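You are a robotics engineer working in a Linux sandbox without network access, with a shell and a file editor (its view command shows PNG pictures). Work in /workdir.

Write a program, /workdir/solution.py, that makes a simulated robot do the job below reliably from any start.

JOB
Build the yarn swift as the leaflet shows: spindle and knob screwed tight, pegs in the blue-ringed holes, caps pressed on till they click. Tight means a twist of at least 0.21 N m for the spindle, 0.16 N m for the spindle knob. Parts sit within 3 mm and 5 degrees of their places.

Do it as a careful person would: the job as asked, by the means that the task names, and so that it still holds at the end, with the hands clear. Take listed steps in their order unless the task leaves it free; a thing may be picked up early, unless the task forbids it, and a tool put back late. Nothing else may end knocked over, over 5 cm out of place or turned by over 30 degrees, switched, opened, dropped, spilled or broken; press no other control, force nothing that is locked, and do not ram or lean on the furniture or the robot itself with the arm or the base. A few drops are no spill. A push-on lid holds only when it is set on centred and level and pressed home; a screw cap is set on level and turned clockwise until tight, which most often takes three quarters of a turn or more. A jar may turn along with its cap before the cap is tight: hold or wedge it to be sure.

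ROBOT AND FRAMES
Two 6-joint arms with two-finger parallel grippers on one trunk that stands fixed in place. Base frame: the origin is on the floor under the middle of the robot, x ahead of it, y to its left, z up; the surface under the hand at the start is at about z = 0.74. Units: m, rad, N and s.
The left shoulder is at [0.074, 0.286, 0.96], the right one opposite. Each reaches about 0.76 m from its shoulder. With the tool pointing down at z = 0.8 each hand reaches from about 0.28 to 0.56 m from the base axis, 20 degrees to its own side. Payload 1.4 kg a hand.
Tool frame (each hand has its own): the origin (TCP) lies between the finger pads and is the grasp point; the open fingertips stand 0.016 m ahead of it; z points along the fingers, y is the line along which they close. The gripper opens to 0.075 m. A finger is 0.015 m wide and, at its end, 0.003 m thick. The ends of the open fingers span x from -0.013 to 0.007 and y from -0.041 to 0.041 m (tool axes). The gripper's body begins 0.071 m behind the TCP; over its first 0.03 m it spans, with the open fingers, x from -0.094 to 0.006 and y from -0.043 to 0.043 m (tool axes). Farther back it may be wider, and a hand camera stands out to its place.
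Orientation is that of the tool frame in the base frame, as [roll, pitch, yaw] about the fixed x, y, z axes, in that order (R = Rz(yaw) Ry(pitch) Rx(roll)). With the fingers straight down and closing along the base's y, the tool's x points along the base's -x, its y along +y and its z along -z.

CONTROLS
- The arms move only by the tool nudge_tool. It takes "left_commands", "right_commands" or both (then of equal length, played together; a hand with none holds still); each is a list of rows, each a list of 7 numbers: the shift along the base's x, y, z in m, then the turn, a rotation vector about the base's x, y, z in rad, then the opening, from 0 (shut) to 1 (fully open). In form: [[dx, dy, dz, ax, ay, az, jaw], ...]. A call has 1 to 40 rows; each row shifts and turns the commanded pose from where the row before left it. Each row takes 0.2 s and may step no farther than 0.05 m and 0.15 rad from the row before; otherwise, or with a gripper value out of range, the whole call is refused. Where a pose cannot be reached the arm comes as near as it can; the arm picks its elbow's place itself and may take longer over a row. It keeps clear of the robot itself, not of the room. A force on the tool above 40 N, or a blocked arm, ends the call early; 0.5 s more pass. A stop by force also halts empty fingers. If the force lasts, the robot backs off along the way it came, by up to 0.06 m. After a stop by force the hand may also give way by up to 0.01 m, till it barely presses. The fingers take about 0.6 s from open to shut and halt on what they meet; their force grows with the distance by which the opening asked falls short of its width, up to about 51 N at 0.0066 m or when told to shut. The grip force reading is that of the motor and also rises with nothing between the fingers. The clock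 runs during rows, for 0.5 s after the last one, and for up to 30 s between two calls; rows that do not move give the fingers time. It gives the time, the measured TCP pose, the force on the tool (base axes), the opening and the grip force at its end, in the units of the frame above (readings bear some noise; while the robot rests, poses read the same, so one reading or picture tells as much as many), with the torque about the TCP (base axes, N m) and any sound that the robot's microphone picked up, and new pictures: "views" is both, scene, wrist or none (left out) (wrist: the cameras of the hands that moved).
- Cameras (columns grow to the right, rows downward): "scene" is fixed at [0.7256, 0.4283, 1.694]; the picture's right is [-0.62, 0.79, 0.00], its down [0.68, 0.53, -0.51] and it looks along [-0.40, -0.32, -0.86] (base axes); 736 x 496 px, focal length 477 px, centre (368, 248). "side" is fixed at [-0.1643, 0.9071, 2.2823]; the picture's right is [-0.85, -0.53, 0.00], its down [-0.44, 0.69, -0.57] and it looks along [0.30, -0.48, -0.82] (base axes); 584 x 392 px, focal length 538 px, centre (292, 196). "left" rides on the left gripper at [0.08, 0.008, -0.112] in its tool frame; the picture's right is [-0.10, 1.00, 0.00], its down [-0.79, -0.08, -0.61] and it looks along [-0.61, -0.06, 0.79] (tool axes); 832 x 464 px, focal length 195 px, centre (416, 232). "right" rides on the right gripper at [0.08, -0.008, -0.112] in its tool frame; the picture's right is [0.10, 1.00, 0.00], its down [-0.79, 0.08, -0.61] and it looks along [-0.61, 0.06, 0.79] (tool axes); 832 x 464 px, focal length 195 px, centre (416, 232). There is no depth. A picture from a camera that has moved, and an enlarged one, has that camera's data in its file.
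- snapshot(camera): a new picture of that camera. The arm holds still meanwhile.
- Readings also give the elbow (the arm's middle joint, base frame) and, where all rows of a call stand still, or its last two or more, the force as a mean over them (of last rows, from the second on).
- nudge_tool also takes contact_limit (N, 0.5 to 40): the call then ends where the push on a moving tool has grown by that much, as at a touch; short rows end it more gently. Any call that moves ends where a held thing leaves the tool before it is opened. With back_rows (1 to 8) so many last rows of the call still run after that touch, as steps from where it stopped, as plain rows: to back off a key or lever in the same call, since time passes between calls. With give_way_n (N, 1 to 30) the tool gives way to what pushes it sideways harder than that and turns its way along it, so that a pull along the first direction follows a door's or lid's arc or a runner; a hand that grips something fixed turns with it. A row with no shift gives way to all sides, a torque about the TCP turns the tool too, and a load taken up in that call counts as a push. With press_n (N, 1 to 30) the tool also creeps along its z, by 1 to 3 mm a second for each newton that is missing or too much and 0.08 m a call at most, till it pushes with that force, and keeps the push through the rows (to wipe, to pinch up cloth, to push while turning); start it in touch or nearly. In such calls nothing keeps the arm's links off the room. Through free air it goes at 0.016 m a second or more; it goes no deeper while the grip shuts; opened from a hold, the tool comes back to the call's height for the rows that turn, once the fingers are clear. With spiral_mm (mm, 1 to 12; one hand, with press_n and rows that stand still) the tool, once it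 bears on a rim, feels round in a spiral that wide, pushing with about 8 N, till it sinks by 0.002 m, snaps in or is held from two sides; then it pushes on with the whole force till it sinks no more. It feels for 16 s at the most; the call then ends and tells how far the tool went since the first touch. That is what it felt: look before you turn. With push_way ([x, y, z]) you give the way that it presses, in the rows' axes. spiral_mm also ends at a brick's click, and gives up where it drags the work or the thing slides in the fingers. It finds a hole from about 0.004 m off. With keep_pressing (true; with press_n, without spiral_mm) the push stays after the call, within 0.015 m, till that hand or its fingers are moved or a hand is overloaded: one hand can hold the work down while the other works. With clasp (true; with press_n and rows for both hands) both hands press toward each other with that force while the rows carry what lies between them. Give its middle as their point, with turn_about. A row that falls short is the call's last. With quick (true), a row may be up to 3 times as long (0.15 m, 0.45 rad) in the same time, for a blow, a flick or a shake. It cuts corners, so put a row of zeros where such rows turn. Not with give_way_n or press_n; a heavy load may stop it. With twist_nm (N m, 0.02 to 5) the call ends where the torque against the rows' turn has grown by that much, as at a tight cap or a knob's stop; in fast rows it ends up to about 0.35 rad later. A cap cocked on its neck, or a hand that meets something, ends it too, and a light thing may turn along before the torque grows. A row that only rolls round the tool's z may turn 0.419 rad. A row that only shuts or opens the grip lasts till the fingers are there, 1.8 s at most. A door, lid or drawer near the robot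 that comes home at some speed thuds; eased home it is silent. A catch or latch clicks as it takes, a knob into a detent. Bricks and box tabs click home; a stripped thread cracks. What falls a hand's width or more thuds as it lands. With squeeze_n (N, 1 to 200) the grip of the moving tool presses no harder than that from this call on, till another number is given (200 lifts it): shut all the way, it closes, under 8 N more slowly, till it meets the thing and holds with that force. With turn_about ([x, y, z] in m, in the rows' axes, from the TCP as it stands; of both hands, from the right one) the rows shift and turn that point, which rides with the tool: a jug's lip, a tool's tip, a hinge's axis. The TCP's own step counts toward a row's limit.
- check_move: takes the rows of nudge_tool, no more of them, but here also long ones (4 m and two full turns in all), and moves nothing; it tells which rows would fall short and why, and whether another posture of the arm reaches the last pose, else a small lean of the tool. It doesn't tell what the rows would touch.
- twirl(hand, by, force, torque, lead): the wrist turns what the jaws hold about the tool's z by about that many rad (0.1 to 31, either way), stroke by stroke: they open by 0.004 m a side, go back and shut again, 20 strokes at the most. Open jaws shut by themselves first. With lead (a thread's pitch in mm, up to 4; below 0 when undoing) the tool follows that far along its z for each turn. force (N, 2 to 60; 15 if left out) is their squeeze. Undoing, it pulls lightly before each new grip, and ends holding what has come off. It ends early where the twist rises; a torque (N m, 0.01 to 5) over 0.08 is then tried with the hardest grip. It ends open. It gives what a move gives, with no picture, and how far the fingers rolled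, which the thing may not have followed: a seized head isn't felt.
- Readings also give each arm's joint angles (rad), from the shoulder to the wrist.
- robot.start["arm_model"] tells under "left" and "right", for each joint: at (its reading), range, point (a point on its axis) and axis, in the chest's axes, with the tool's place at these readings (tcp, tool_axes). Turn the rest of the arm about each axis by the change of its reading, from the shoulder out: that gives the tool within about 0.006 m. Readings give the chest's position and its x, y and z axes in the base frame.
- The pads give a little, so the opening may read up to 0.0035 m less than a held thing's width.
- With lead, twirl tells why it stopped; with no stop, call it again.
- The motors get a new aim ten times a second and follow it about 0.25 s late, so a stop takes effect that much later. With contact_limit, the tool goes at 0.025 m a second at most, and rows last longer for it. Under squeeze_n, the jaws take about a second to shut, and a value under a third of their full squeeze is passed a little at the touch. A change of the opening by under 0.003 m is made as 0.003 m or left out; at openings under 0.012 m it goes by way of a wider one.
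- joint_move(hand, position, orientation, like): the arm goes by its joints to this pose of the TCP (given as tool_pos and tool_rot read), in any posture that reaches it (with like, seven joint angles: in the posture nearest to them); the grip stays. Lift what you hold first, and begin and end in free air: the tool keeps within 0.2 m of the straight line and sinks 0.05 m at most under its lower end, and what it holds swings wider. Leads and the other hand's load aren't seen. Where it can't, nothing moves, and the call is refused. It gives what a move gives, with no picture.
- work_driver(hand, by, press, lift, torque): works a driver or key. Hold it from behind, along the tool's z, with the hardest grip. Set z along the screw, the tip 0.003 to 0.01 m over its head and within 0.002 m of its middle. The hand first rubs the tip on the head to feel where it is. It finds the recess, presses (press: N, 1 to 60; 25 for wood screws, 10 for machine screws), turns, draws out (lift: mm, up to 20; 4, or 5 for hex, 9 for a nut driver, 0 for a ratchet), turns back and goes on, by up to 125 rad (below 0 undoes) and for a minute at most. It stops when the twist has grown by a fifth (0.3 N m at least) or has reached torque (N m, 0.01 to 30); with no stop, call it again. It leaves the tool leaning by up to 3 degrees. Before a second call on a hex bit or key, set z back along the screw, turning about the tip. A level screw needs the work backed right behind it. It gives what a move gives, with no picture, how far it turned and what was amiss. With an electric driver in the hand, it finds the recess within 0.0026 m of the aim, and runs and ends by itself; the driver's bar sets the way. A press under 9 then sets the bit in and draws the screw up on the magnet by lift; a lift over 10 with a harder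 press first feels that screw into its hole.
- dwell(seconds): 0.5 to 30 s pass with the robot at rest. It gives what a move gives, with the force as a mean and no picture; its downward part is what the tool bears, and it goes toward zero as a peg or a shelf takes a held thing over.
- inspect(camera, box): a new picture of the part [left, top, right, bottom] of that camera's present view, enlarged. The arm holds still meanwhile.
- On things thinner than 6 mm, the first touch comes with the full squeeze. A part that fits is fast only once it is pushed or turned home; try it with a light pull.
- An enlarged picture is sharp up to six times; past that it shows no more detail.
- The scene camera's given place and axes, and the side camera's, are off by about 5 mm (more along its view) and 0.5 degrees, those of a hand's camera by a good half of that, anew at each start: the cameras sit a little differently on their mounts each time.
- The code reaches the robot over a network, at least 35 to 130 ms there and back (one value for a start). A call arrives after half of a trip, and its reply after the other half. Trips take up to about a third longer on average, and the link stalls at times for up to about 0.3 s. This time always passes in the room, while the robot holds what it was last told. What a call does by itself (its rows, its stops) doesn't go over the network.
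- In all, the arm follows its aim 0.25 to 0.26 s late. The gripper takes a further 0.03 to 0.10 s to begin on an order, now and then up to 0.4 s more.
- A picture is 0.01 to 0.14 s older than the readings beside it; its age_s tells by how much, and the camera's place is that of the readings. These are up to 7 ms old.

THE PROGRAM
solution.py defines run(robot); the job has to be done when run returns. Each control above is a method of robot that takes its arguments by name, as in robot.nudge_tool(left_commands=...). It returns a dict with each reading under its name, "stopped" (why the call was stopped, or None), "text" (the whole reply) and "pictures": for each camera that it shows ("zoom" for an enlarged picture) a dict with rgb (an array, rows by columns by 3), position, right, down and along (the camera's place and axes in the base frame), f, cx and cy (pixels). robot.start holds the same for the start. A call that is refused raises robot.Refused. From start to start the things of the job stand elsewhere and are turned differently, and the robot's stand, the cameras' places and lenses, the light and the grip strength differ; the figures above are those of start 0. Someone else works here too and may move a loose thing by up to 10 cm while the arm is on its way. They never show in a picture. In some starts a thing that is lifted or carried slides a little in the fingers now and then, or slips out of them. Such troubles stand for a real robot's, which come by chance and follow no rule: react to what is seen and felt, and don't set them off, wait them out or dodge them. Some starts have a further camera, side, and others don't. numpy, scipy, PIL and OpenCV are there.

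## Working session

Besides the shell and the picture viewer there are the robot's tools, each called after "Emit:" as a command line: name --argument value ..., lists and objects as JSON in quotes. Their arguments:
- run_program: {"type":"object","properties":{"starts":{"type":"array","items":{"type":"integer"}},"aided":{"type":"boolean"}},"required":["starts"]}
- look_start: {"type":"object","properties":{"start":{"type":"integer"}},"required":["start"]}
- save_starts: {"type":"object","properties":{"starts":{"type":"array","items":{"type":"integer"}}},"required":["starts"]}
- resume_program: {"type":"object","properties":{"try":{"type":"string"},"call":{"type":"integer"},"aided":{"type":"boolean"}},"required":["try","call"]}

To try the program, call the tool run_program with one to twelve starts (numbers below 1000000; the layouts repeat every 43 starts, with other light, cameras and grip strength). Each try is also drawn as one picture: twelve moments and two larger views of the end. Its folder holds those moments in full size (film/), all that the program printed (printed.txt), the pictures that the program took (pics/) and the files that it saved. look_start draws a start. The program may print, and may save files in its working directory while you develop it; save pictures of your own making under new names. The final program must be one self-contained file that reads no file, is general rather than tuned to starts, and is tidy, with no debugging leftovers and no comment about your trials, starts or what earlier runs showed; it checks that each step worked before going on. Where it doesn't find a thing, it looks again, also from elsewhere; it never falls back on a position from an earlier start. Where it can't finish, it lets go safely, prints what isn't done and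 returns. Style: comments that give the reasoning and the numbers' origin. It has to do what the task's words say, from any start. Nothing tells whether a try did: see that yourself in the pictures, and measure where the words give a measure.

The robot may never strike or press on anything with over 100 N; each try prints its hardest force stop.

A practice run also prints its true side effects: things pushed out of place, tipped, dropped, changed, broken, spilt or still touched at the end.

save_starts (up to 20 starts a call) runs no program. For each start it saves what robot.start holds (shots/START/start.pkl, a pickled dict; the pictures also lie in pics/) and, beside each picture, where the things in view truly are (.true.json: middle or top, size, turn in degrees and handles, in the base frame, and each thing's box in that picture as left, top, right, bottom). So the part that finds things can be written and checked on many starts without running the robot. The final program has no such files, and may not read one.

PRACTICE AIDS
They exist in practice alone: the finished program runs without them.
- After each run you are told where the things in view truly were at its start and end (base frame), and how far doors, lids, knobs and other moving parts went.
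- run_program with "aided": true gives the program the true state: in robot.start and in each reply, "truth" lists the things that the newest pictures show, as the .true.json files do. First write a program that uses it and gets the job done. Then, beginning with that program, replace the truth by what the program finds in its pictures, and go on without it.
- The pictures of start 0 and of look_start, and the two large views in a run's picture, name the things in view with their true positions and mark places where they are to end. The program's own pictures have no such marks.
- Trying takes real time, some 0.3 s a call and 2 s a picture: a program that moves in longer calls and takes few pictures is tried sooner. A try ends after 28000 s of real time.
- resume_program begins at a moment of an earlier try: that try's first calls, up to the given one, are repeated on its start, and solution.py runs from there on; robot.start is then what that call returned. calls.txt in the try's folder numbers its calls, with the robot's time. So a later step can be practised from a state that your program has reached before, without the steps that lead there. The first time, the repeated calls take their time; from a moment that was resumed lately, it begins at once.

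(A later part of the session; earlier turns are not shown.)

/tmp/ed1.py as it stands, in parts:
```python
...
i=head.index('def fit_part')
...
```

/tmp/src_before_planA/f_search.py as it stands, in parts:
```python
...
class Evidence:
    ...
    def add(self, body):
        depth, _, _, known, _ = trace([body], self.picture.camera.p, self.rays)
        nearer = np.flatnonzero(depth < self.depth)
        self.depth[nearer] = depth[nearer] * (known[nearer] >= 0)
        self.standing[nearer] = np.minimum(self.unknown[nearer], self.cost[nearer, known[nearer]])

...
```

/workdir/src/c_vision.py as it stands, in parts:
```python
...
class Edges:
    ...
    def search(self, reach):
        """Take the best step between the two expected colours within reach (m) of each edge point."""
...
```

```bash
cd /workdir; cut -c1-330 runs/040_start9/printed.txt | head -150
```

```text
== step11_0 call 762 t 1103 cpu 2
[1] cap 0.95/148 in hand (0.4 0.3 1.7 | -2.7 -0.2 -0.1) plan cap 0.9 stops 0 [('r', 0, 44, 0.9)]
== hover766 call 766 t 1106 cpu 2
cap 0.90/152 <ls 0.64 0.73 (-0.6 -0.8 0.5)> [2] in hand (0.4 0.1 -0.5 | -0.1 0.1 0.4) miss (0.2 0.4 11.3 | 0.2 0.5 0.0)
cap 0.89/157 <ls 0.89 0.82 (-1.9 -2.4 0.8)> [3] in hand (0.2 0.1 -2.0 | 0.6 0.1 0.1) miss (-2.3 -4.2 -2.8 | -0.9 0.8 -0.0)
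cap 0.90/163 <ls 0.79 0.79 (-4.4 -5.7 2.5)> [4] in hand (-0.3 1.4 -5.9 | -0.6 0.0 0.2) miss (-3.5 -5.6 1.5 | 0.3 -0.3 0.0)
cap 0.93/169 <ls 0.76 0.81 (-2.0 -2.6 1.4)> [5] in hand (-0.6 -0.4 0.4 | 0.7 0.0 -0.2) miss (1.0 -0.8 0.3 | -0.6 -0.0 -0.0)

  TRUE lined up cap 470.0,104.0,929.0 t1 ;; peg 271.0,-118.0,858.0 t0 | 484.0,-106.0,858.0 t0 | 472.0,105.0,858.0 t0 | 260.0,93.0,858.0 t0 ;; pale y3.0 t0.0 ;; pale y-132.0 t0.0
7:(-0.4 -0.5 8.3) 4:(-0.8 -1.2 -1.0) 1:(-0.1 0.2 0.4) 0:(-1.9 -1.7 -4.7) 
  TRUE lowered cap 470.0,104.0,916.0 t0 ;; peg 273.0,-116.0,864.0 t2 | 485.0,-104.0,859.0 t2 | 471.0,105.0,854.0 t2 | 262.0,95.0,859.0 t2 ;; pale y3.0 t0.0 ;; pale y-132.0 t2.0
cap 0.91/168 <ls 0.61 0.72 (-2.1 -2.4 1.6)> [6] in hand (-0.4 0.0 -0.4 | 0.0 0.0 -0.1) LEFT [-0.49 -0.04 -0.31]

  TRUE before leave cap 474.0,105.0,924.0 t1 ;; peg 271.0,-118.0,858.0 t0 | 483.0,-106.0,858.0 t0 | 472.0,105.0,859.0 t1 | 260.0,93.0,858.0 t0 ;; pale y3.0 t0.0 ;; pale y-132.0 t0.0
cage 32.6 astir 0 astir 0 
  TRUE left cap 472.0,105.0,920.0 t0 ;; peg 271.0,-118.0,859.0 t0 | 483.0,-106.0,858.0 t0 | 472.0,105.0,858.0 t0 | 260.0,93.0,858.0 t0 ;; pale y3.0 t0.0 ;; pale y-132.0 t0.0
 <s 0.82 [7] SEATED? cap (-0.0 -0.2 -2.1 | -0.8 0.9 0.0)
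== step12_0 call 816 t 1139 cpu 15
plan cap 6.0 stops 0 [('r', 17, 15, 2.5), ('r', 17, 16, 0.6)]
examine cap 0.95 (-0.8 0.6 1.2 | 0.1 0.1 0.3) tilt 0
[8] examine cap 0.95 (0.3 -0.2 -0.4 | 0.0 0.0 0.1) tilt 0
[9] at grip (-0.4 0.1 0.2 | 0.0 0.2 -0.1) width 28.8
[10] cap 0.72/177 in hand (-0.0 -0.8 0.3 | 0.3 0.0 -0.0) plan cap 0.6 stops 0 [('r', 0, 16, 0.6)]
== hover829 call 829 t 1158 cpu 19
cap 0.85/177 <ls 0.85 0.80 (-1.8 -1.4 3.1)> [11] in hand (-0.3 0.4 -1.3 | 0.0 -0.0 0.0) miss (-1.9 -2.6 11.9 | 1.0 -0.2 0.0)
cap 0.86/163 peg 0.64/11 <ls 0.63 0.81 (-1.2 -1.2 2.1)> [12] in hand (-0.2 -0.3 -0.1 | 0.5 -0.0 0.1) miss (0.6 -0.7 -2.8 | -0.2 0.8 -0.0)

  TRUE lined up cap 483.0,-106.0,932.0 t1 | 472.0,105.0,920.0 t0 ;; peg 271.0,-118.0,859.0 t0 | 483.0,-106.0,858.0 t0 | 472.0,105.0,858.0 t0 | 260.0,93.0,858.0 t0 ;; pale y3.0 t0.0 ;; pale y-132.0 t0.0
7:(-0.2 -0.0 5.9) 4:(0.4 0.3 3.2) 1:(0.6 0.5 1.5) 0:(-1.3 0.1 -2.2) 
  TRUE lowered cap 482.0,-106.0,919.0 t1 | 472.0,104.0,920.0 t0 ;; peg 271.0,-118.0,858.0 t0 | 483.0,-106.0,857.0 t1 | 472.0,104.0,858.0 t0 | 261.0,92.0,860.0 t1 ;; pale y3.0 t0.0 ;; pale y-132.0 t0.0
cap 0.75/176 <ls 0.76 0.80 (-0.8 -1.0 1.5)> [13] in hand (-0.3 -0.1 -0.1 | 0.6 -0.2 -0.2) LEFT [-0.03  0.08 -0.61]

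  TRUE before leave cap 482.0,-105.0,920.0 t2 | 472.0,104.0,920.0 t0 ;; peg 271.0,-118.0,858.0 t0 | 483.0,-106.0,858.0 t1 | 472.0,105.0,858.0 t0 | 260.0,93.0,859.0 t0 ;; pale y3.0 t0.0 ;; pale y-132.0 t0.0
cage 33.4 astir 0 astir 0 
  TRUE left cap 484.0,-106.0,920.0 t0 | 472.0,105.0,920.0 t0 ;; peg 271.0,-118.0,858.0 t0 | 484.0,-106.0,858.0 t0 | 471.0,105.0,858.0 t0 | 260.0,92.0,859.0 t0 ;; pale y3.0 t0.0 ;; pale y-132.0 t0.0
cap 0.68/25 <s 0.79 [14] SEATED? cap (0.2 0.5 -0.8 | -0.3 0.6 -0.0)
== step13_0 call 870 t 1183 cpu 28
plan cap 5.6 stops 0 [('r', 17, 15, 2.2), ('r', 17, 14, 0.5)]
examine cap 0.95 (0.0 0.5 0.9 | 0.0 0.0 -0.1) tilt 0
[15] examine cap 0.94 (0.3 0.0 -0.3 | -0.0 0.0 0.0) tilt 0
[16] at grip (-0.2 0.1 0.6 | 0.0 0.0 -0.1) width 28.6
[17] cap 0.77/183 in hand (-0.3 -0.1 0.8 | -1.1 -0.1 -0.1) plan cap 0.5 stops 0 [('r', 0, 13, 0.5)]
== hover883 call 883 t 1202 cpu 32
cap 0.81/166 <sl 0.81 0.81 (-0.8 -1.1 1.2)> [18] in hand (-0.0 -0.2 -1.6 | 1.8 -0.0 -0.0) miss (-0.5 1.3 9.5 | -2.8 1.3 0.0)
cap 0.78/169 <sl 0.80 0.82 (-0.5 -1.0 0.9)> [19] in hand (-0.1 -0.1 0.2 | -1.3 -0.2 -0.2) miss (-0.4 2.6 -0.2 | 0.6 -0.4 -0.0)
cap 0.85/170 cap 0.66/29 <sl 0.81 0.80 (-0.6 -1.0 1.0)> [20] in hand (-0.1 0.0 0.1 | -0.3 -0.3 -0.3) miss (-0.2 -0.7 2.2 | 0.3 -0.2 -0.0)

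  TRUE lined up cap 484.0,-106.0,920.0 t0 | 472.0,105.0,920.0 t0 | 260.0,90.0,931.0 t1 ;; peg 271.0,-118.0,858.0 t0 | 484.0,-106.0,858.0 t0 | 471.0,105.0,858.0 t0 | 260.0,92.0,859.0 t0 ;; pale y3.0 t0.0 ;; pale y-132.0 t0.0
ON PURPOSE
7:(0.2 -1.0 5.4) 4:(1.1 0.3 5.5) 1:(-0.1 0.7 1.2) 0:(-0.9 0.1 -1.1) 
  TRUE lowered cap 478.0,-102.0,929.0 t3 | 470.0,107.0,920.0 t1 | 263.0,91.0,920.0 t1 ;; peg 270.0,-117.0,859.0 t1 | 480.0,-104.0,867.0 t3 | 470.0,106.0,859.0 t1 | 260.0,94.0,851.0 t1 ;; pale y3.0 t0.0 ;; pale y-132.0 t1.0
cap 0.85/166 <sl 0.57 0.60 (-0.8 -1.5 1.4)> [21] in hand (0.0 0.1 -0.6 | 1.9 -0.0 -0.2) LEFT [-0.3  -4.2   6.22]
cap 0.81/167 <sl 0.77 0.75 (-0.3 -0.5 0.5)> [22] in hand (0.1 -0.2 0.3 | 0.8 0.1 0.1) miss (1.2 -1.7 -0.4 | -2.4 2.0 0.0)
cap 0.84/167 <sl 0.80 0.78 (-0.3 -0.5 0.3)> [23] in hand (0.0 0.0 0.3 | -1.7 -0.2 -0.2) miss (0.6 0.4 0.8 | 1.9 -1.1 -0.0)
cap 0.80/169 <sl 0.79 0.78 (-0.4 -0.6 0.6)> [24] in hand (-0.0 0.1 0.0 | -0.8 -0.2 -0.2) miss (0.2 0.2 0.1 | 0.6 -0.6 -0.0)

  TRUE lined up cap 485.0,-105.0,920.0 t0 | 472.0,105.0,920.0 t0 | 258.0,91.0,931.0 t1 ;; peg 272.0,-119.0,858.0 t0 | 485.0,-105.0,858.0 t0 | 471.0,105.0,858.0 t0 | 260.0,91.0,858.0 t0 ;; pale y3.0 t0.0 ;; pale y-132.0 t0.0
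7:(0.2 1.3 7.8) 4:(0.9 -0.0 4.8) 1:(0.4 0.1 2.6) 0:(-0.1 0.1 -0.9) 
  TRUE lowered cap 484.0,-104.0,921.0 t0 | 471.0,105.0,920.0 t0 | 259.0,91.0,920.0 t1 ;; peg 272.0,-119.0,858.0 t0 | 485.0,-105.0,859.0 t0 | 471.0,105.0,858.0 t0 | 259.0,91.0,858.0 t0 ;; pale y3.0 t0.0 ;; pale y-132.0 t0.0
cap 0.80/165 <sl 0.76 0.72 (-0.6 -1.4 1.2)> [25] in hand (-0.1 -0.1 -0.5 | 2.3 -0.1 -0.2) LEFT [ 1.14  0.34 -0.83]

  TRUE before leave cap 484.0,-105.0,921.0 t0 | 471.0,105.0,920.0 t0 | 260.0,93.0,920.0 t1 ;; peg 272.0,-119.0,859.0 t0 | 484.0,-105.0,859.0 t0 | 471.0,105.0,858.0 t0 | 260.0,92.0,858.0 t1 ;; pale y3.0 t0.0 ;; pale y-132.0 t0.0
cage 32.4 astir 0 astir 0 
  TRUE left cap 484.0,-106.0,920.0 t0 | 472.0,105.0,920.0 t0 | 260.0,92.0,920.0 t0 ;; peg 272.0,-119.0,858.0 t0 | 484.0,-106.0,858.0 t0 | 471.0,105.0,858.0 t0 | 260.0,92.0,858.0 t0 ;; pale y3.0 t0.0 ;; pale y-132.0 t0.0
cap 0.69/26 <s 0.87 [26] SEATED? cap (-0.1 0.2 -0.6 | -0.2 -0.9 0.0)
== step14_0 call 954 t 1250 cpu 54
plan cap 5.2 stops 0 [('r', 17, 15, 1.9), ('r', 17, 15, 0.3)]
examine cap 0.92 (-0.2 0.4 0.3 | 0.1 -0.0 -0.1) tilt 0
[27] examine cap 0.94 (-0.1 -0.3 -0.2 | -0.0 0.0 0.0) tilt 0
[28] at grip (-0.5 0.4 0.3 | -0.0 -0.2 0.0) width 28.8
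[29] cap 0.75/184 in hand (-0.2 -0.4 1.1 | -0.3 -0.1 -0.1) plan cap 0.3 stops 0 [('r', 0, 15, 0.3)]
== hover966 call 966 t 1267 cpu 58
[30] cap 0.59/197 peg 0.67/68 cap 0.61/18 [31] cap 0.59/197 peg 0.67/68 cap 0.61/18 <ls 0.70 0.85 (-0.6 -0.4 0.7)> [32] in hand (-0.3 -0.4 -0.7 | 2.0 0.2 0.2) miss (-1.4 -2.5 10.5 | -1.2 1.2 0.0)
[33] cap 0.66/187 cap 0.67/18 [34] cap 0.66/188 peg 0.69/59 cap 0.67/18 <ls 0.86 0.87 (-0.5 -0.4 0.8)> [35] in hand (-0.1 -0.0 -0.2 | -0.2 0.1 0.3) miss (-0.8 0.9 1.3 | 0.4 0.0 -0.0)

  TRUE lined up cap 272.0,-119.0,932.0 t2 | 484.0,-106.0,920.0 t0 | 472.0,105.0,920.0 t0 | 260.0,92.0,920.0 t0 ;; peg 272.0,-119.0,858.0 t0 | 484.0,-106.0,858.0 t0 | 471.0,105.0,858.0 t0 | 260.0,92.0,858.0 t0 ;; pale y3.0 t0.0 ;; pale y-132.0 t0.0
ON PURPOSE
7:(1.3 0.3 7.1) 4:(0.8 -0.2 4.9) 1:(1.0 0.7 3.4) 0:(-1.1 -0.4 0.1) 
  TRUE lowered cap 275.0,-120.0,921.0 t1 | 480.0,-110.0,920.0 t2 | 468.0,100.0,927.0 t3 | 257.0,89.0,921.0 t2 ;; peg 271.0,-119.0,853.0 t1 | 482.0,-108.0,859.0 t2 | 470.0,103.0,866.0 t3 | 259.0,91.0,859.0 t2 ;; pale y3.0 t0.0 ;; pale y-132.0 t2.0
[36] cap 0.65/194 [37] cap 0.65/195 <ls 0.67 0.72 (-0.3 -0.4 0.4)> [38] in hand (-0.5 -0.1 -0.3 | 0.2 -0.1 -0.0) LEFT [ 2.85 -4.47  5.66]
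[39] cap 0.66/189 cap 0.58/19 [40] cap 0.68/189 cap 0.67/18 <ls 0.83 0.83 (-0.2 -0.1 0.7)> [41] in hand (-0.3 0.2 0.2 | -0.5 0.2 0.3) miss (0.7 -0.9 4.6 | 0.4 -0.1 -0.0)
[42] cap 0.66/193 peg 0.66/58 cap 0.61/18 [43] cap 0.66/192 peg 0.66/58 cap 0.61/18 <ls 0.87 0.87 (-0.2 -0.1 0.2)> [44] in hand (-0.3 -0.3 0.1 | 0.6 -0.0 -0.0) miss (1.4 0.3 -0.7 | -1.0 -0.0 0.0)

  TRUE lined up cap 272.0,-117.0,933.0 t2 | 484.0,-105.0,920.0 t0 | 473.0,104.0,920.0 t0 | 259.0,93.0,920.0 t0 ;; peg 271.0,-117.0,858.0 t0 | 484.0,-105.0,858.0 t0 | 472.0,104.0,858.0 t0 | 259.0,93.0,858.0 t0 ;; pale y3.0 t0.0 ;; pale y-132.0 t0.0
7:(-0.0 -0.7 5.6) 4:(-0.6 -1.1 3.4) 1:(-0.9 0.2 1.3) 0:(-2.0 -2.9 -2.8) 
  TRUE lowered cap 269.0,-120.0,919.0 t1 | 483.0,-106.0,920.0 t0 | 472.0,103.0,922.0 t1 | 259.0,93.0,920.0 t0 ;; peg 270.0,-118.0,857.0 t1 | 484.0,-106.0,858.0 t0 | 472.0,104.0,860.0 t1 | 259.0,92.0,859.0 t0 ;; pale y3.0 t0.0 ;; pale y-132.0 t1.0
[45] cap 0.60/194 [46] cap 0.59/194 <ls 0.76 0.86 (0.1 0.0 -0.1)> [47] in hand (-0.4 0.0 -0.2 | 0.9 -0.1 -0.1) LEFT [-0.76  0.34 -1.2 ]

  TRUE before leave cap 271.0,-117.0,922.0 t3 | 484.0,-105.0,920.0 t0 | 472.0,104.0,920.0 t0 | 259.0,93.0,920.0 t0 ;; peg 271.0,-118.0,859.0 t0 | 484.0,-105.0,858.0 t0 | 472.0,104.0,858.0 t0 | 259.0,93.0,858.0 t0 ;; pale y3.0 t0.0 ;; pale y-132.0 t0.0
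cage 33.6 astir 0 astir 3 
  TRUE left cap 271.0,-117.0,920.0 t0 | 484.0,-105.0,920.0 t0 | 472.0,104.0,920.0 t0 | 259.0,93.0,920.0 t0 ;; peg 271.0,-118.0,858.0 t0 | 484.0,-105.0,858.0 t0 | 472.0,104.0,858.0 t0 | 259.0,93.0,858.0 t0 ;; pale y3.0 t0.0 ;; pale y-132.0 t0.0
 <s 0.90 [48] SEATED? cap (0.3 -0.1 -0.8 | -0.4 -1.1 0.0)
== step15_0 call 1029 t 1320 cpu 84
astir 0  <s 0.82 [49] team [('r', 1.2, 30), ('l', 0.5, 16)]
 <s 0.66 [50] peg 0.67/80 cap 0.63/227 <s 0.69 [51] at cap (0.1 -0.6 0.7 | -0.0 -0.0 -0.3) width 28.6
[52] peg 0.55/26 peg 0.58/26 <s 0.81 [53] peg 0.65/27 <s 0.77 [54] at cap (-0.6 0.6 0.3 | -0.1 0.3 -0.3) width 29.0

  TRUE before press cap 272.0,-118.0,920.0 t0 | 484.0,-105.0,919.0 t0 | 473.0,103.0,920.0 t0 | 261.0,92.0,922.0 t1 ;; peg 272.0,-118.0,859.0 t0 | 484.0,-105.0,857.0 t0 | 472.0,104.0,858.0 t0 | 260.0,92.0,860.0 t1 ;; pale y3.0 t0.0 ;; pale y-132.0 t0.0
   ! nudge_tool 1059 None heard: snap, snap

  TRUE pressed cap 271.0,-117.0,920.0 t0 | 484.0,-105.0,918.0 t0 | 473.0,104.0,920.0 t0 | 261.0,93.0,920.0 t1 ;; peg 271.0,-117.0,859.0 t0 | 484.0,-106.0,858.0 t0 | 473.0,104.0,858.0 t0 | 261.0,93.0,859.0 t1 ;; pale y3.0 t0.0 ;; pale y-132.0 t0.0
press 18 (-0.6 2.8 -1.6 | -1.9 -0.3 -0.2) (0.3 0.6 -2.2 | 0.4 -0.1 -0.1)

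  TRUE before leave cap 271.0,-117.0,920.0 t0 | 484.0,-105.0,918.0 t0 | 473.0,104.0,920.0 t0 | 261.0,93.0,920.0 t1 ;; peg 271.0,-118.0,858.0 t0 | 484.0,-106.0,858.0 t0 | 473.0,104.0,858.0 t0 | 261.0,93.0,859.0 t1 ;; pale y3.0 t0.0 ;; pale y-132.0 t0.0
cage 33.4 astir 0 astir 0 
  TRUE left cap 271.0,-117.0,920.0 t0 | 484.0,-106.0,919.0 t0 | 473.0,104.0,920.0 t0 | 261.0,93.0,919.0 t1 ;; peg 271.0,-117.0,858.0 t0 | 484.0,-106.0,858.0 t0 | 472.0,104.0,858.0 t0 | 260.0,93.0,859.0 t1 ;; pale y3.0 t0.0 ;; pale y-132.0 t0.0
led (0.2 1.2 0.2 | 0.2 0.2 0.3) 
  TRUE before leave cap 271.0,-117.0,920.0 t0 | 483.0,-105.0,920.0 t0 | 472.0,104.0,920.0 t0 | 260.0,93.0,918.0 t0 ;; peg 271.0,-117.0,858.0 t0 | 484.0,-105.0,859.0 t0 | 472.0,104.0,858.0 t0 | 260.0,93.0,858.0 t0 ;; pale y3.0 t0.0 ;; pale y-132.0 t0.0
cage 32.9 astir 0 astir 0 
  TRUE left cap 271.0,-117.0,920.0 t0 | 484.0,-106.0,919.0 t0 | 473.0,104.0,920.0 t0 | 260.0,93.0,919.0 t0 ;; peg 271.0,-117.0,858.0 t0 | 484.0,-106.0,858.0 t0 | 472.0,104.0,858.0 t0 | 260.0,93.0,858.0 t0 ;; pale y3.0 t0.0 ;; pale y-132.0 t0.0
== step15_1 call 1092 t 1379 cpu 97
astir 0  <s 0.81 [55] team [('r', 0.4, 15), ('l', 1.1, 30)]
 <s 0.90 [56] peg 0.70/36 <s 0.89 [57] at cap (-0.3 -0.6 -0.5 | -0.1 0.1 -0.3) width 28.8
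 <s 0.90 [58]  <s 0.91 [59] at cap (-0.2 -0.1 0.4 | -0.2 -0.0 -0.0) width 28.8

  TRUE before press cap 272.0,-118.0,921.0 t0 | 484.0,-105.0,919.0 t0 | 473.0,106.0,920.0 t1 | 260.0,93.0,919.0 t0 ;; peg 271.0,-118.0,859.0 t0 | 484.0,-105.0,858.0 t0 | 473.0,105.0,858.0 t1 | 260.0,93.0,858.0 t0 ;; pale y3.0 t0.0 ;; pale y-132.0 t0.0
   ! nudge_tool 1123 None heard: snap, snap

  TRUE pressed cap 273.0,-118.0,919.0 t1 | 484.0,-105.0,919.0 t0 | 472.0,105.0,919.0 t0 | 260.0,93.0,919.0 t0 ;; peg 272.0,-118.0,859.0 t1 | 484.0,-105.0,858.0 t0 | 472.0,105.0,858.0 t0 | 260.0,93.0,858.0 t0 ;; pale y3.0 t0.0 ;; pale y-132.0 t0.0
press 18 (1.6 0.4 -2.5 | -0.6 0.3 -0.2) (-0.6 -0.8 -0.8 | -0.0 0.2 -0.0)

  TRUE before leave cap 273.0,-118.0,919.0 t1 | 484.0,-105.0,919.0 t0 | 472.0,105.0,919.0 t0 | 260.0,93.0,919.0 t0 ;; peg 272.0,-118.0,859.0 t1 | 484.0,-105.0,858.0 t0 | 472.0,105.0,858.0 t0 | 260.0,93.0,858.0 t0 ;; pale y3.0 t0.0 ;; pale y-132.0 t0.0
cage 33.8 astir 0 astir 0 
  TRUE left cap 272.0,-117.0,920.0 t0 | 484.0,-105.0,919.0 t0 | 472.0,105.0,918.0 t0 | 260.0,93.0,919.0 t0 ;; peg 272.0,-117.0,859.0 t0 | 484.0,-105.0,858.0 t0 | 472.0,105.0,858.0 t0 | 260.0,93.0,858.0 t0 ;; pale y3.0 t0.0 ;; pale y-132.0 t0.0
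led (-1.1 -0.3 -0.1 | 0.1 0.3 0.0) 
  TRUE before leave cap 272.0,-116.0,921.0 t1 | 485.0,-105.0,919.0 t1 | 472.0,106.0,917.0 t1 | 261.0,94.0,919.0 t1 ;; peg 272.0,-116.0,861.0 t1 | 484.0,-105.0,859.0 t1 | 473.0,105.0,857.0 t1 | 260.0,94.0,858.0 t1 ;; pale y3.0 t0.0 ;; pale y-132.0 t1.0
cage 33.8 astir 0 astir 0 
  TRUE left cap 271.0,-117.0,919.0 t0 | 484.0,-105.0,919.0 t0 | 473.0,105.0,919.0 t0 | 260.0,93.0,919.0 t0 ;; peg 271.0,-117.0,858.0 t0 | 484.0,-105.0,858.0 t0 | 473.0,105.0,858.0 t0 | 260.0,93.0,858.0 t0 ;; pale y3.0 t0.0 ;; pale y-132.0 t0.0
== step15_2 call 1156 t 1441 cpu 109
astir 0  <s 0.82 [60] CROSS -0.2
The swift is built.

  TRUE end cap 271.0,-117.0,919.0 t0 | 484.0,-105.0,919.0 t0 | 473.0,105.0,919.0 t0 | 260.0,93.0,919.0 t0 ;; peg 271.0,-117.0,858.0 t0 | 484.0,-105.0,858.0 t0 | 473.0,105.0,858.0 t0 | 260.0,93.0,858.0 t0 ;; pale y3.0 t0.0 ;; pale y-132.0 t0.0
ALL DONE cross 45.189746375467
```

```bash
cat /tmp/resurvey.txt | cut -c1-220
```

```text
== 039_start25
OLD
    rack 0.70 pale foot 0.51 pale arm 0.47 dark foot 0.30
    rack 0.71 pale foot 0.52 pale arm 0.48 dark foot 0.32
    rack 0.66 pale foot 0.53 pale arm 0.41 dark foot 0.30 dark arm 0.26
    rack 0.65 pale foot 0.48 pale arm 0.37 dark foot 0.26
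    CRASH Trouble("the leaflet wasn't found") find_all:1315 < survey:1317 < go:2331 < guarded:2326
    == crash call 49 t 181 cpu 177
leaflet 0.97 rack 0.88 pale foot 0.92 pale arm 0.85 dark foot 0.84 dark arm 0.74 rest 0.90
cap 0.79 cap 0.86 cap 0.79 cap 0.80 bush 0.92 spindle 0.74 knob 0.98
== 039_start24
OLD
    leaflet 0.92 rack 0.79 pale foot 0.91 pale arm 0.59 dark foot 0.77 dark arm 0.81 rest 0.53
    leaflet 0.94 rack 0.82 pale foot 0.92 pale arm 0.60 dark foot 0.78 dark arm 0.82 rest 0.65
    cap 0.73 cap 0.82 cap 0.85 cap 0.82 bush 0.77 spindle 0.60 knob 0.79
    cap 0.76 cap 0.80 cap 0.87 cap 0.82 bush 0.77 spindle 0.64 knob 0.88
leaflet 0.96 rack 0.85 pale foot 0.88 pale arm 0.75 dark foot 0.84 dark arm 0.82 rest 0.81
cap 0.83 cap 0.86 cap 0.92 cap 0.91 bush 0.95 spindle 0.74 knob 0.84
  moved [('cap', 2.6)] 19 19 59s
== 035_start19
OLD
    leaflet 0.84 rack 0.85 pale foot 0.95 pale arm 0.69 dark foot 0.85 dark arm 0.87 rest 0.77
    cap 0.70 cap 0.76 cap 0.74 cap 0.81 bush 0.85 spindle 0.79 knob 0.88
leaflet 0.91 rack 0.89 pale foot 0.96 pale arm 0.79 dark foot 0.90 dark arm 0.83 rest 0.84
cap 0.88 cap 0.84 cap 0.83 cap 0.78 bush 0.87 spindle 0.84 knob 0.94
  moved [('leaflet', 2.3), ('cap', 2.1)] 19 19 55s
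== 039_start21
OLD
    leaflet 0.95 rack 0.83 pale foot 0.92 pale arm 0.33 dark foot 0.84 dark arm 0.81 rest 0.81
    leaflet 0.94 rack 0.85 pale foot 0.93 pale arm 0.86 dark foot 0.88 dark arm 0.84 rest 0.86
    cap 0.84 cap 0.76 cap 0.90 cap 0.83 bush 0.87 spindle 0.81 knob 0.95
leaflet 0.94 rack 0.82 pale foot 0.90 pale arm 0.86 dark foot 0.94 dark arm 0.84 rest 0.82
cap 0.89 cap 0.97 cap 0.84 cap 0.85 bush 0.86 spindle 0.83 knob 0.97
  moved [('table', 5.4), ('leaflet', 6.8), ('rack', 5.1), ('pale foot', 7.0), ('pale arm', 6.9), ('dark foot', 7.1), ('dark arm', 7.1), ('rest', 7.2), ('peg', 5.2), ('peg', 5.2), ('peg', 5.2), ('peg', 5.2), ('cap', 6.0),
== 039_start22
OLD
    leaflet 0.93 rack 0.87 pale foot 0.97 pale arm 0.67 dark foot 0.85 dark arm 0.77 rest 0.47
    leaflet 0.97 rack 0.86 pale foot 0.97 pale arm 0.68 dark foot 0.86 dark arm 0.77 rest 0.77
    cap 0.77 cap 0.92 cap 0.84 cap 0.81 bush 0.80 spindle 0.77 knob 0.98
leaflet 0.96 rack 0.85 pale foot 0.98 pale arm 0.69 dark foot 0.86 dark arm 0.77 rest 0.79
cap 0.91 cap 0.84 cap 0.80 cap 0.76 bush 0.87 spindle 0.75 knob 1.00
  moved [] 19 19 52s
== 039_start20
OLD
    leaflet 0.93 rack 0.89 pale foot 0.95 pale arm 0.80 dark foot 0.73 dark arm 0.78 rest 0.82
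    cap 0.85 cap 0.87 cap 0.87 cap 0.81 bush 0.90 spindle 0.84 knob 0.99
leaflet 0.94 rack 0.90 pale foot 0.93 pale arm 0.69 dark foot 0.80 dark arm 0.80 rest 0.28
leaflet 0.94 rack 0.92 pale foot 0.95 pale arm 0.70 dark foot 0.81 dark arm 0.80 rest 0.34
cap 0.91 cap 0.87 cap 0.85 cap 0.88 bush 0.25 spindle 0.85 knob 0.99
cap 0.91 cap 0.86 cap 0.85 cap 0.88 bush 0.89 spindle 0.85 knob 0.99
  moved [('dark foot', 4.0)] 18 19 67s
== 039_start23
OLD
    leaflet 0.97 rack 0.85 pale foot 0.96 pale arm 0.92 dark foot 0.77 dark arm 0.65 rest 0.85
    cap 0.89 cap 0.82 cap 0.86 cap 0.87 bush 0.92 spindle 0.80 knob 0.32
    cap 0.89 cap 0.80 cap 0.85 cap 0.87 bush 0.93 spindle 0.79 knob 0.79
leaflet 0.97 rack 0.85 pale foot 0.96 pale arm 0.91 dark foot 0.78 dark arm 0.64 rest 0.84
cap 0.87 cap 0.90 cap 0.89 cap 0.92 bush 0.91 spindle 0.79 knob 0.50
cap 0.90 cap 0.88 cap 0.89 cap 0.90 bush 0.92 spindle 0.81 knob 0.92
  moved [('knob', 3.4)] 19 19 67s
== 039_start26
OLD
    leaflet 0.81 rack 0.87 pale foot 0.91 pale arm 0.84 dark foot 0.94 dark arm 0.85 rest 0.90
    cap 0.75 cap 0.79 cap 0.81 cap 0.74 bush 0.83 spindle 0.77 knob 0.94
leaflet 0.85 rack 0.87 pale foot 0.90 pale arm 0.90 dark foot 0.92 dark arm 0.86 rest 0.89
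cap 0.80 cap 0.81 cap 0.79 cap 0.88 bush 0.87 spindle 0.81 knob 0.95
  moved [] 19 19 46s
== 039_start27
OLD
    leaflet 0.93 rack 0.91 pale foot 0.78 pale arm 0.82 dark foot 0.91 dark arm 0.77 rest 0.74
    cap 0.95 cap 0.74 cap 0.77 cap 0.80 bush 0.90 spindle 0.80 knob 1.00
leaflet 0.93 rack 0.92 pale foot 0.73 pale arm 0.78 dark foot 0.88 dark arm 0.77 rest 0.76
cap 0.92 cap 0.86 cap 0.83 cap 0.94 bush 0.96 spindle 0.82 knob 0.98
  moved [('table', 3.3), ('pale foot', 3.3), ('pale arm', 3.7), ('dark foot', 4.5), ('dark arm', 4.1), ('rest', 2.3), ('peg', 2.0), ('peg', 2.1), ('cap', 2.7), ('bush', 2.4)] 19 19 54s
== /035_start2
OLD
    leaflet 0.91 rack 0.88 pale foot 0.97 pale arm 0.78 dark foot 0.95 dark arm 0.79 rest 0.73
    cap 0.78 cap 0.81 cap 0.60 cap 0.86 bush 0.92 spindle 0.78 knob 0.96
    cap 0.79 cap 0.80 cap 0.59 cap 0.87 bush 0.92 spindle 0.78 knob 0.96
leaflet 0.88 rack 0.87 pale foot 0.97 pale arm 0.77 dark foot 0.95 dark arm 0.78 rest 0.72
cap 0.85 cap 0.87 cap 0.86 cap 0.66 bush 0.93 spindle 0.78 knob 0.97
  moved [] 19 19 50s
== /035_start4
OLD
    leaflet 0.79 rack 0.89 pale foot 0.97 pale arm 0.84 dark foot 0.94 dark arm 0.87 rest 0.88
    cap 0.81 cap 0.89 cap 0.69 cap 0.86 bush 0.95 spindle 0.84 knob 0.95
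leaflet 0.95 rack 0.88 pale foot 0.98 pale arm 0.84 dark foot 0.95 dark arm 0.86 rest 0.87
cap 0.91 cap 0.84 cap 0.90 cap 0.88 bush 0.95 spindle 0.85 knob 0.95
  moved [] 19 19 49s
== /035_start5
OLD
    leaflet 0.93 rack 0.90 pale foot 0.94 pale arm 0.81 dark foot 0.84 dark arm 0.83 rest 0.90
    cap 0.85 cap 0.94 cap 0.96 cap 0.92 bush 0.92 spindle 0.88 knob 0.94
leaflet 0.94 rack 0.91 pale foot 0.95 pale arm 0.80 dark foot 0.84 dark arm 0.82 rest 0.89
cap 0.90 cap 0.98 cap 0.88 cap 0.83 bush 0.92 spindle 0.90 knob 0.93
  moved [] 19 19 54s
== 035_start10
OLD
    leaflet 0.92 rack 0.92 pale foot 0.83 pale arm 0.82 dark foot 0.63 dark arm 0.77 rest 0.87
    cap 0.89 cap 0.89 cap 0.85 cap 0.86 bush 0.97 spindle 0.85 knob 0.97
leaflet 0.98 rack 0.92 pale foot 0.96 pale arm 0.87 dark foot 0.70 dark arm 0.81 rest 0.85
cap 0.92 cap 0.98 cap 0.91 cap 0.94 bush 0.96 spindle 0.85 knob 0.96
  moved [] 19 19 56s
== 035_start11
OLD
    leaflet 0.95 rack 0.88 pale foot 0.90 pale arm 0.84 dark foot 0.60 dark arm 0.76 rest 0.82
    leaflet 0.95 rack 0.88 pale foot 0.89 pale arm 0.79 dark foot 0.85 dark arm 0.75 rest 0.83
    cap 0.87 cap 0.80 cap 0.85 cap 0.84 bush 0.91 spindle 0.81 knob 1.00
leaflet 0.92 rack 0.86 pale foot 0.90 pale arm 0.77 dark foot 0.66 dark arm 0.76
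leaflet 0.98 rack 0.88 pale foot 0.93 pale arm 0.79 dark foot 0.70 dark arm 0.78 rest 0.86
cap 0.88 cap 0.88 cap 0.87 cap 0.90 bush 0.92 spindle 0.80 knob 1.00
  moved [('dark foot', 2.2)] 19 19 66s
== 035_start14
OLD
    leaflet 0.94 rack 0.94 pale foot 0.95 pale arm 0.73 dark foot 0.76 dark arm 0.76 rest 0.82
    cap 0.87 cap 0.92 cap 0.93 cap 0.88 bush 0.96 spindle 0.77 knob 1.00
leaflet 0.98 rack 0.93 pale foot 0.95 pale arm 0.74 dark foot 0.77 dark arm 0.77 rest 0.76
cap 0.91 cap 0.91 cap 0.91 cap 0.89 bush 0.97 spindle 0.78 knob 1.00
  moved [] 19 19 51s
```

```bash
cd /workdir; python3 - <<'E'
from PIL import Image
import numpy as np
ims=[Image.open(f'runs/040_start9/s{n:03d}_look.jpg') for n in (2,3,4,5)]
print([i.size for i in ims])
rows=[np.array(i.crop((832,0,i.size[0],496)).resize((1680,347))) for i in ims]
Image.fromarray(np.vstack(rows)).save('/tmp/o.png')
E
for d in runs/039_start* runs/040_start9; do echo $d $(stat -c %y $d/solution.py | cut -c12-19) $(stat -c %y $d/film.png | cut -c12-19) $(ls -lt --time-style=+%H:%M:%S $d/*.pkl | awk '{print $6}' | sed -n '1p;$p' | tr '\n' ' ') $(wc -l < $d/calls.txt); done
```

```text
[(3232, 496), (3232, 496), (3232, 496), (3232, 496)]
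runs/039_start20 22:59:40 00:00:00 00:00:50 23:03:52 911
runs/039_start21 23:00:42 00:00:00 00:05:47 23:05:43 1028
runs/039_start22 22:59:39 00:00:00 00:01:34 23:04:08 959
runs/039_start23 23:00:44 00:00:00 00:34:50 23:05:44 1176
runs/039_start24 22:59:41 00:00:00 00:21:24 23:05:31 1157
runs/039_start25 23:00:43 00:00:00 23:10:33 23:10:33 49
runs/039_start26 23:00:44 00:00:00 00:22:19 23:05:18 1203
runs/039_start27 22:59:39 00:00:00 00:01:41 23:04:02 928
runs/040_start9 00:56:10 00:00:00 01:48:18 01:27:07 1165
```

View /tmp/o.png

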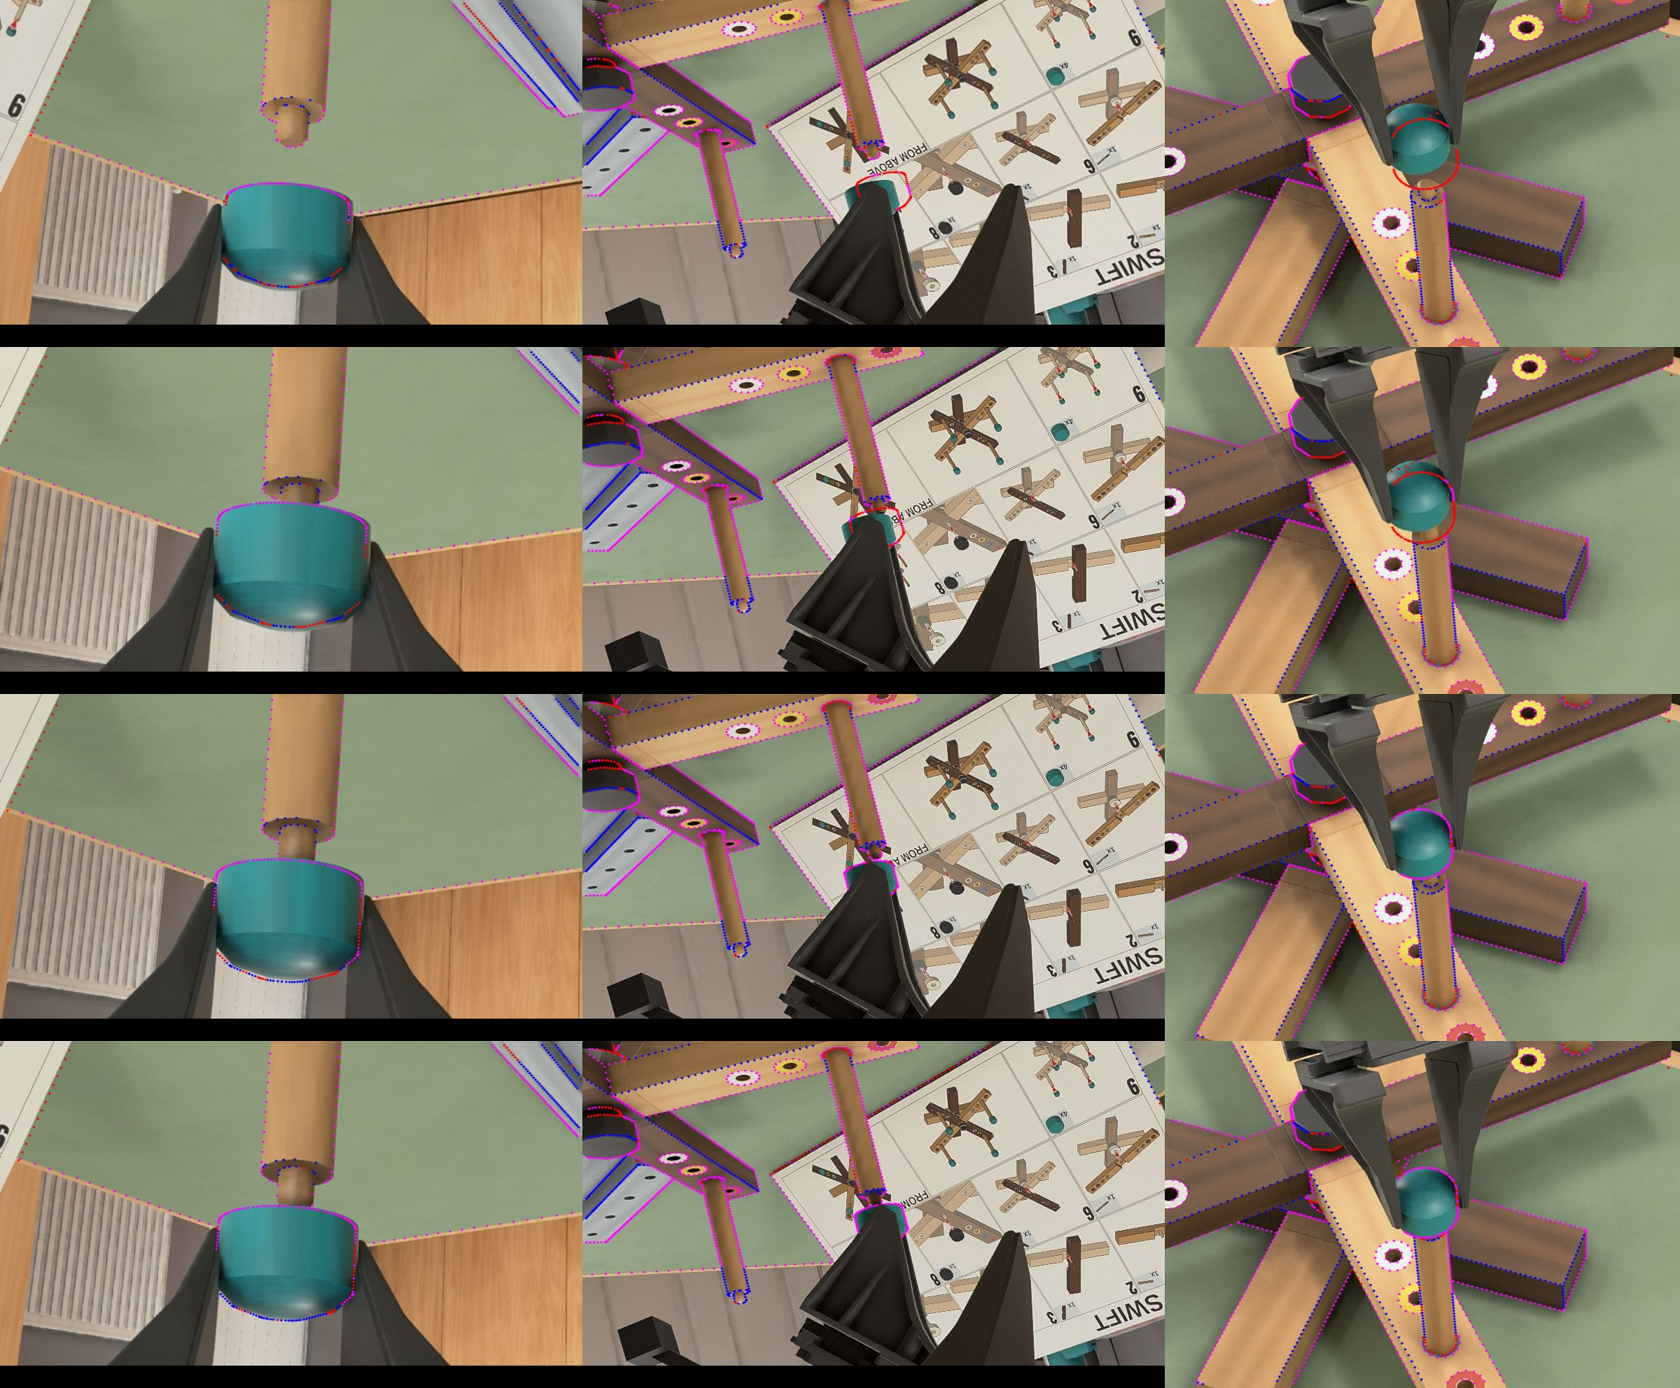

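```bash
cd /workdir; python3 - <<'E'
from PIL import Image
import numpy as np,re,glob
rows=[]
for d in ['035_start14','039_start21','039_start23','039_start24','039_start27','039_start20','035_start10','035_start5','035_start2','035_start11']:
    L=open(f'runs/{d}/printed.txt').read().split('\n'); step=0; done=set()
    for i,l in enumerate(L):
        m=re.match(r'== step(\d+)',l)
        if m: step=int(m[1])
        m=re.search(r'LEFT \[\s*(\S+)\s+(\S+)\s+([^\s\]]+)',l)
        if m and step>=11 and float(m[3])>5 and step not in done:
            done.add(step)
            prev=[x for x in L[max(0,i-4):i] if 'miss' in x][-1]; n=int(re.findall(r'\[(\d+)\]',prev)[-1])
            print(d,step,n,prev[-150:],'| LEFT',m[1],m[2],m[3])
            im=Image.open(f'runs/{d}/s{n:03d}_look.jpg'); w=im.size[0]
            rows.append(np.array(im.crop((832,0,w,464)).resize((900,260))))
rows=rows[:12]+[rows[0]*0]*(len(rows[:12])%2)
Image.fromarray(np.vstack([np.hstack(rows[i:i+2]) for i in range(0,len(rows),2)])).save('/tmp/o.png')
E
```

```text
035_start14 13 121 cap 0.98/164 <l 0.83 (-0.1 -0.2 0.3)> [121] in hand (0.7 0.1 0.3 | -1.0 -0.2 -0.2) miss (1.1 0.5 0.5 | 0.5 -0.7 -0.0) | LEFT 0.13 -0.49 7.
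039_start21 12 120 cap 0.96/166 <s 0.83 (-1.4 -1.5 0.3)> [120] in hand (0.0 0.0 0.2 | -0.3 -0.0 -0.1) miss (0.3 -0.8 -2.7 | 0.1 -0.0 -0.0) | LEFT -2.37 1.55 7.06
039_start23 13 130 cap 0.94/185 <l 0.77 (-0.1 -0.4 0.4)> [130] in hand (-0.2 0.1 0.1 | -0.6 -0.1 -0.1) miss (0.2 -0.8 0.9 | 0.5 -0.3 -0.0) | LEFT -0.46 -0.43 6.9
039_start24 13 109 cap 0.79/173 <l 0.61 (-0.4 -0.6 0.8)> [109] in hand (-0.5 -0.1 0.5 | -0.5 -0.1 -0.1) miss (0.1 0.7 -1.9 | -0.6 0.1 -0.0) | LEFT -0.22 -0.7 7.01
039_start24 14 154 [152] cap 0.69/188 [153] cap 0.69/188 <l 0.81 (-0.2 -0.1 1.9)> [154] in hand (-0.4 -0.0 0.1 | -0.2 0.0 -0.0) miss (-1.0 0.6 0.6 | -0.2 0.5 0.0) | LEFT 2.31 1.23 5.29
039_start27 12 115 cap 0.95/188 <l 0.72 (-0.1 0.0 0.9)> [115] in hand (-0.1 0.1 -0.4 | -0.5 0.0 -0.0) miss (-1.0 -0.5 -0.8 | -1.5 0.2 -0.0) | LEFT -6.14 -3.5 5.99
039_start20 13 112 cap 0.91/169 <s 0.90 (-1.4 -0.8 0.9)> [112] in hand (-0.2 -0.1 -0.1 | 0.1 0.1 0.1) miss (-0.9 0.8 -0.6 | -0.4 0.3 0.0) | LEFT -1.37 -1.66 5.72
035_start10 13 107 cap 0.98/166 <l 0.85 (-0.4 -0.7 0.6)> [107] in hand (0.1 0.0 0.3 | -1.8 -0.1 -0.0) miss (-0.9 1.2 -0.2 | 1.7 -0.9 -0.0) | LEFT -0.17 -2.23 6.68
035_start5 12 132 cap 0.86/185 <l 0.87 (-1.0 -0.8 0.7)> [132] in hand (0.2 0.3 -0.1 | -1.3 -0.1 0.0) miss (0.4 -1.6 -1.9 | 0.3 -1.0 -0.0) | LEFT -3.49 0.5 6.3
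035_start2 11 100 cap 0.92/171 <s 0.85 (-1.1 -0.8 0.2)> [100] in hand (0.1 -0.0 0.1 | 0.1 -0.0 -0.0) miss (-1.4 0.5 -1.6 | -0.4 0.6 -0.0) | LEFT -1.28 1.4 5.54
035_start2 14 128 cap 0.84/187 <s 0.77 (0.7 0.3 -0.5)> [128] in hand (-0.5 0.3 -0.2 | -0.3 -0.1 -0.2) miss (0.7 -0.5 -2.0 | -0.5 -0.1 -0.0) | LEFT 0.53 0.33 6.03
035_start11 13 124 cap 0.92/167 <s 0.84 (-0.7 -0.2 0.3)> [124] in hand (0.8 0.1 -0.1 | 0.9 0.2 0.2) miss (-0.1 0.1 0.1 | -0.5 1.4 0.0) | LEFT -2.5 -1.08 6.66
```

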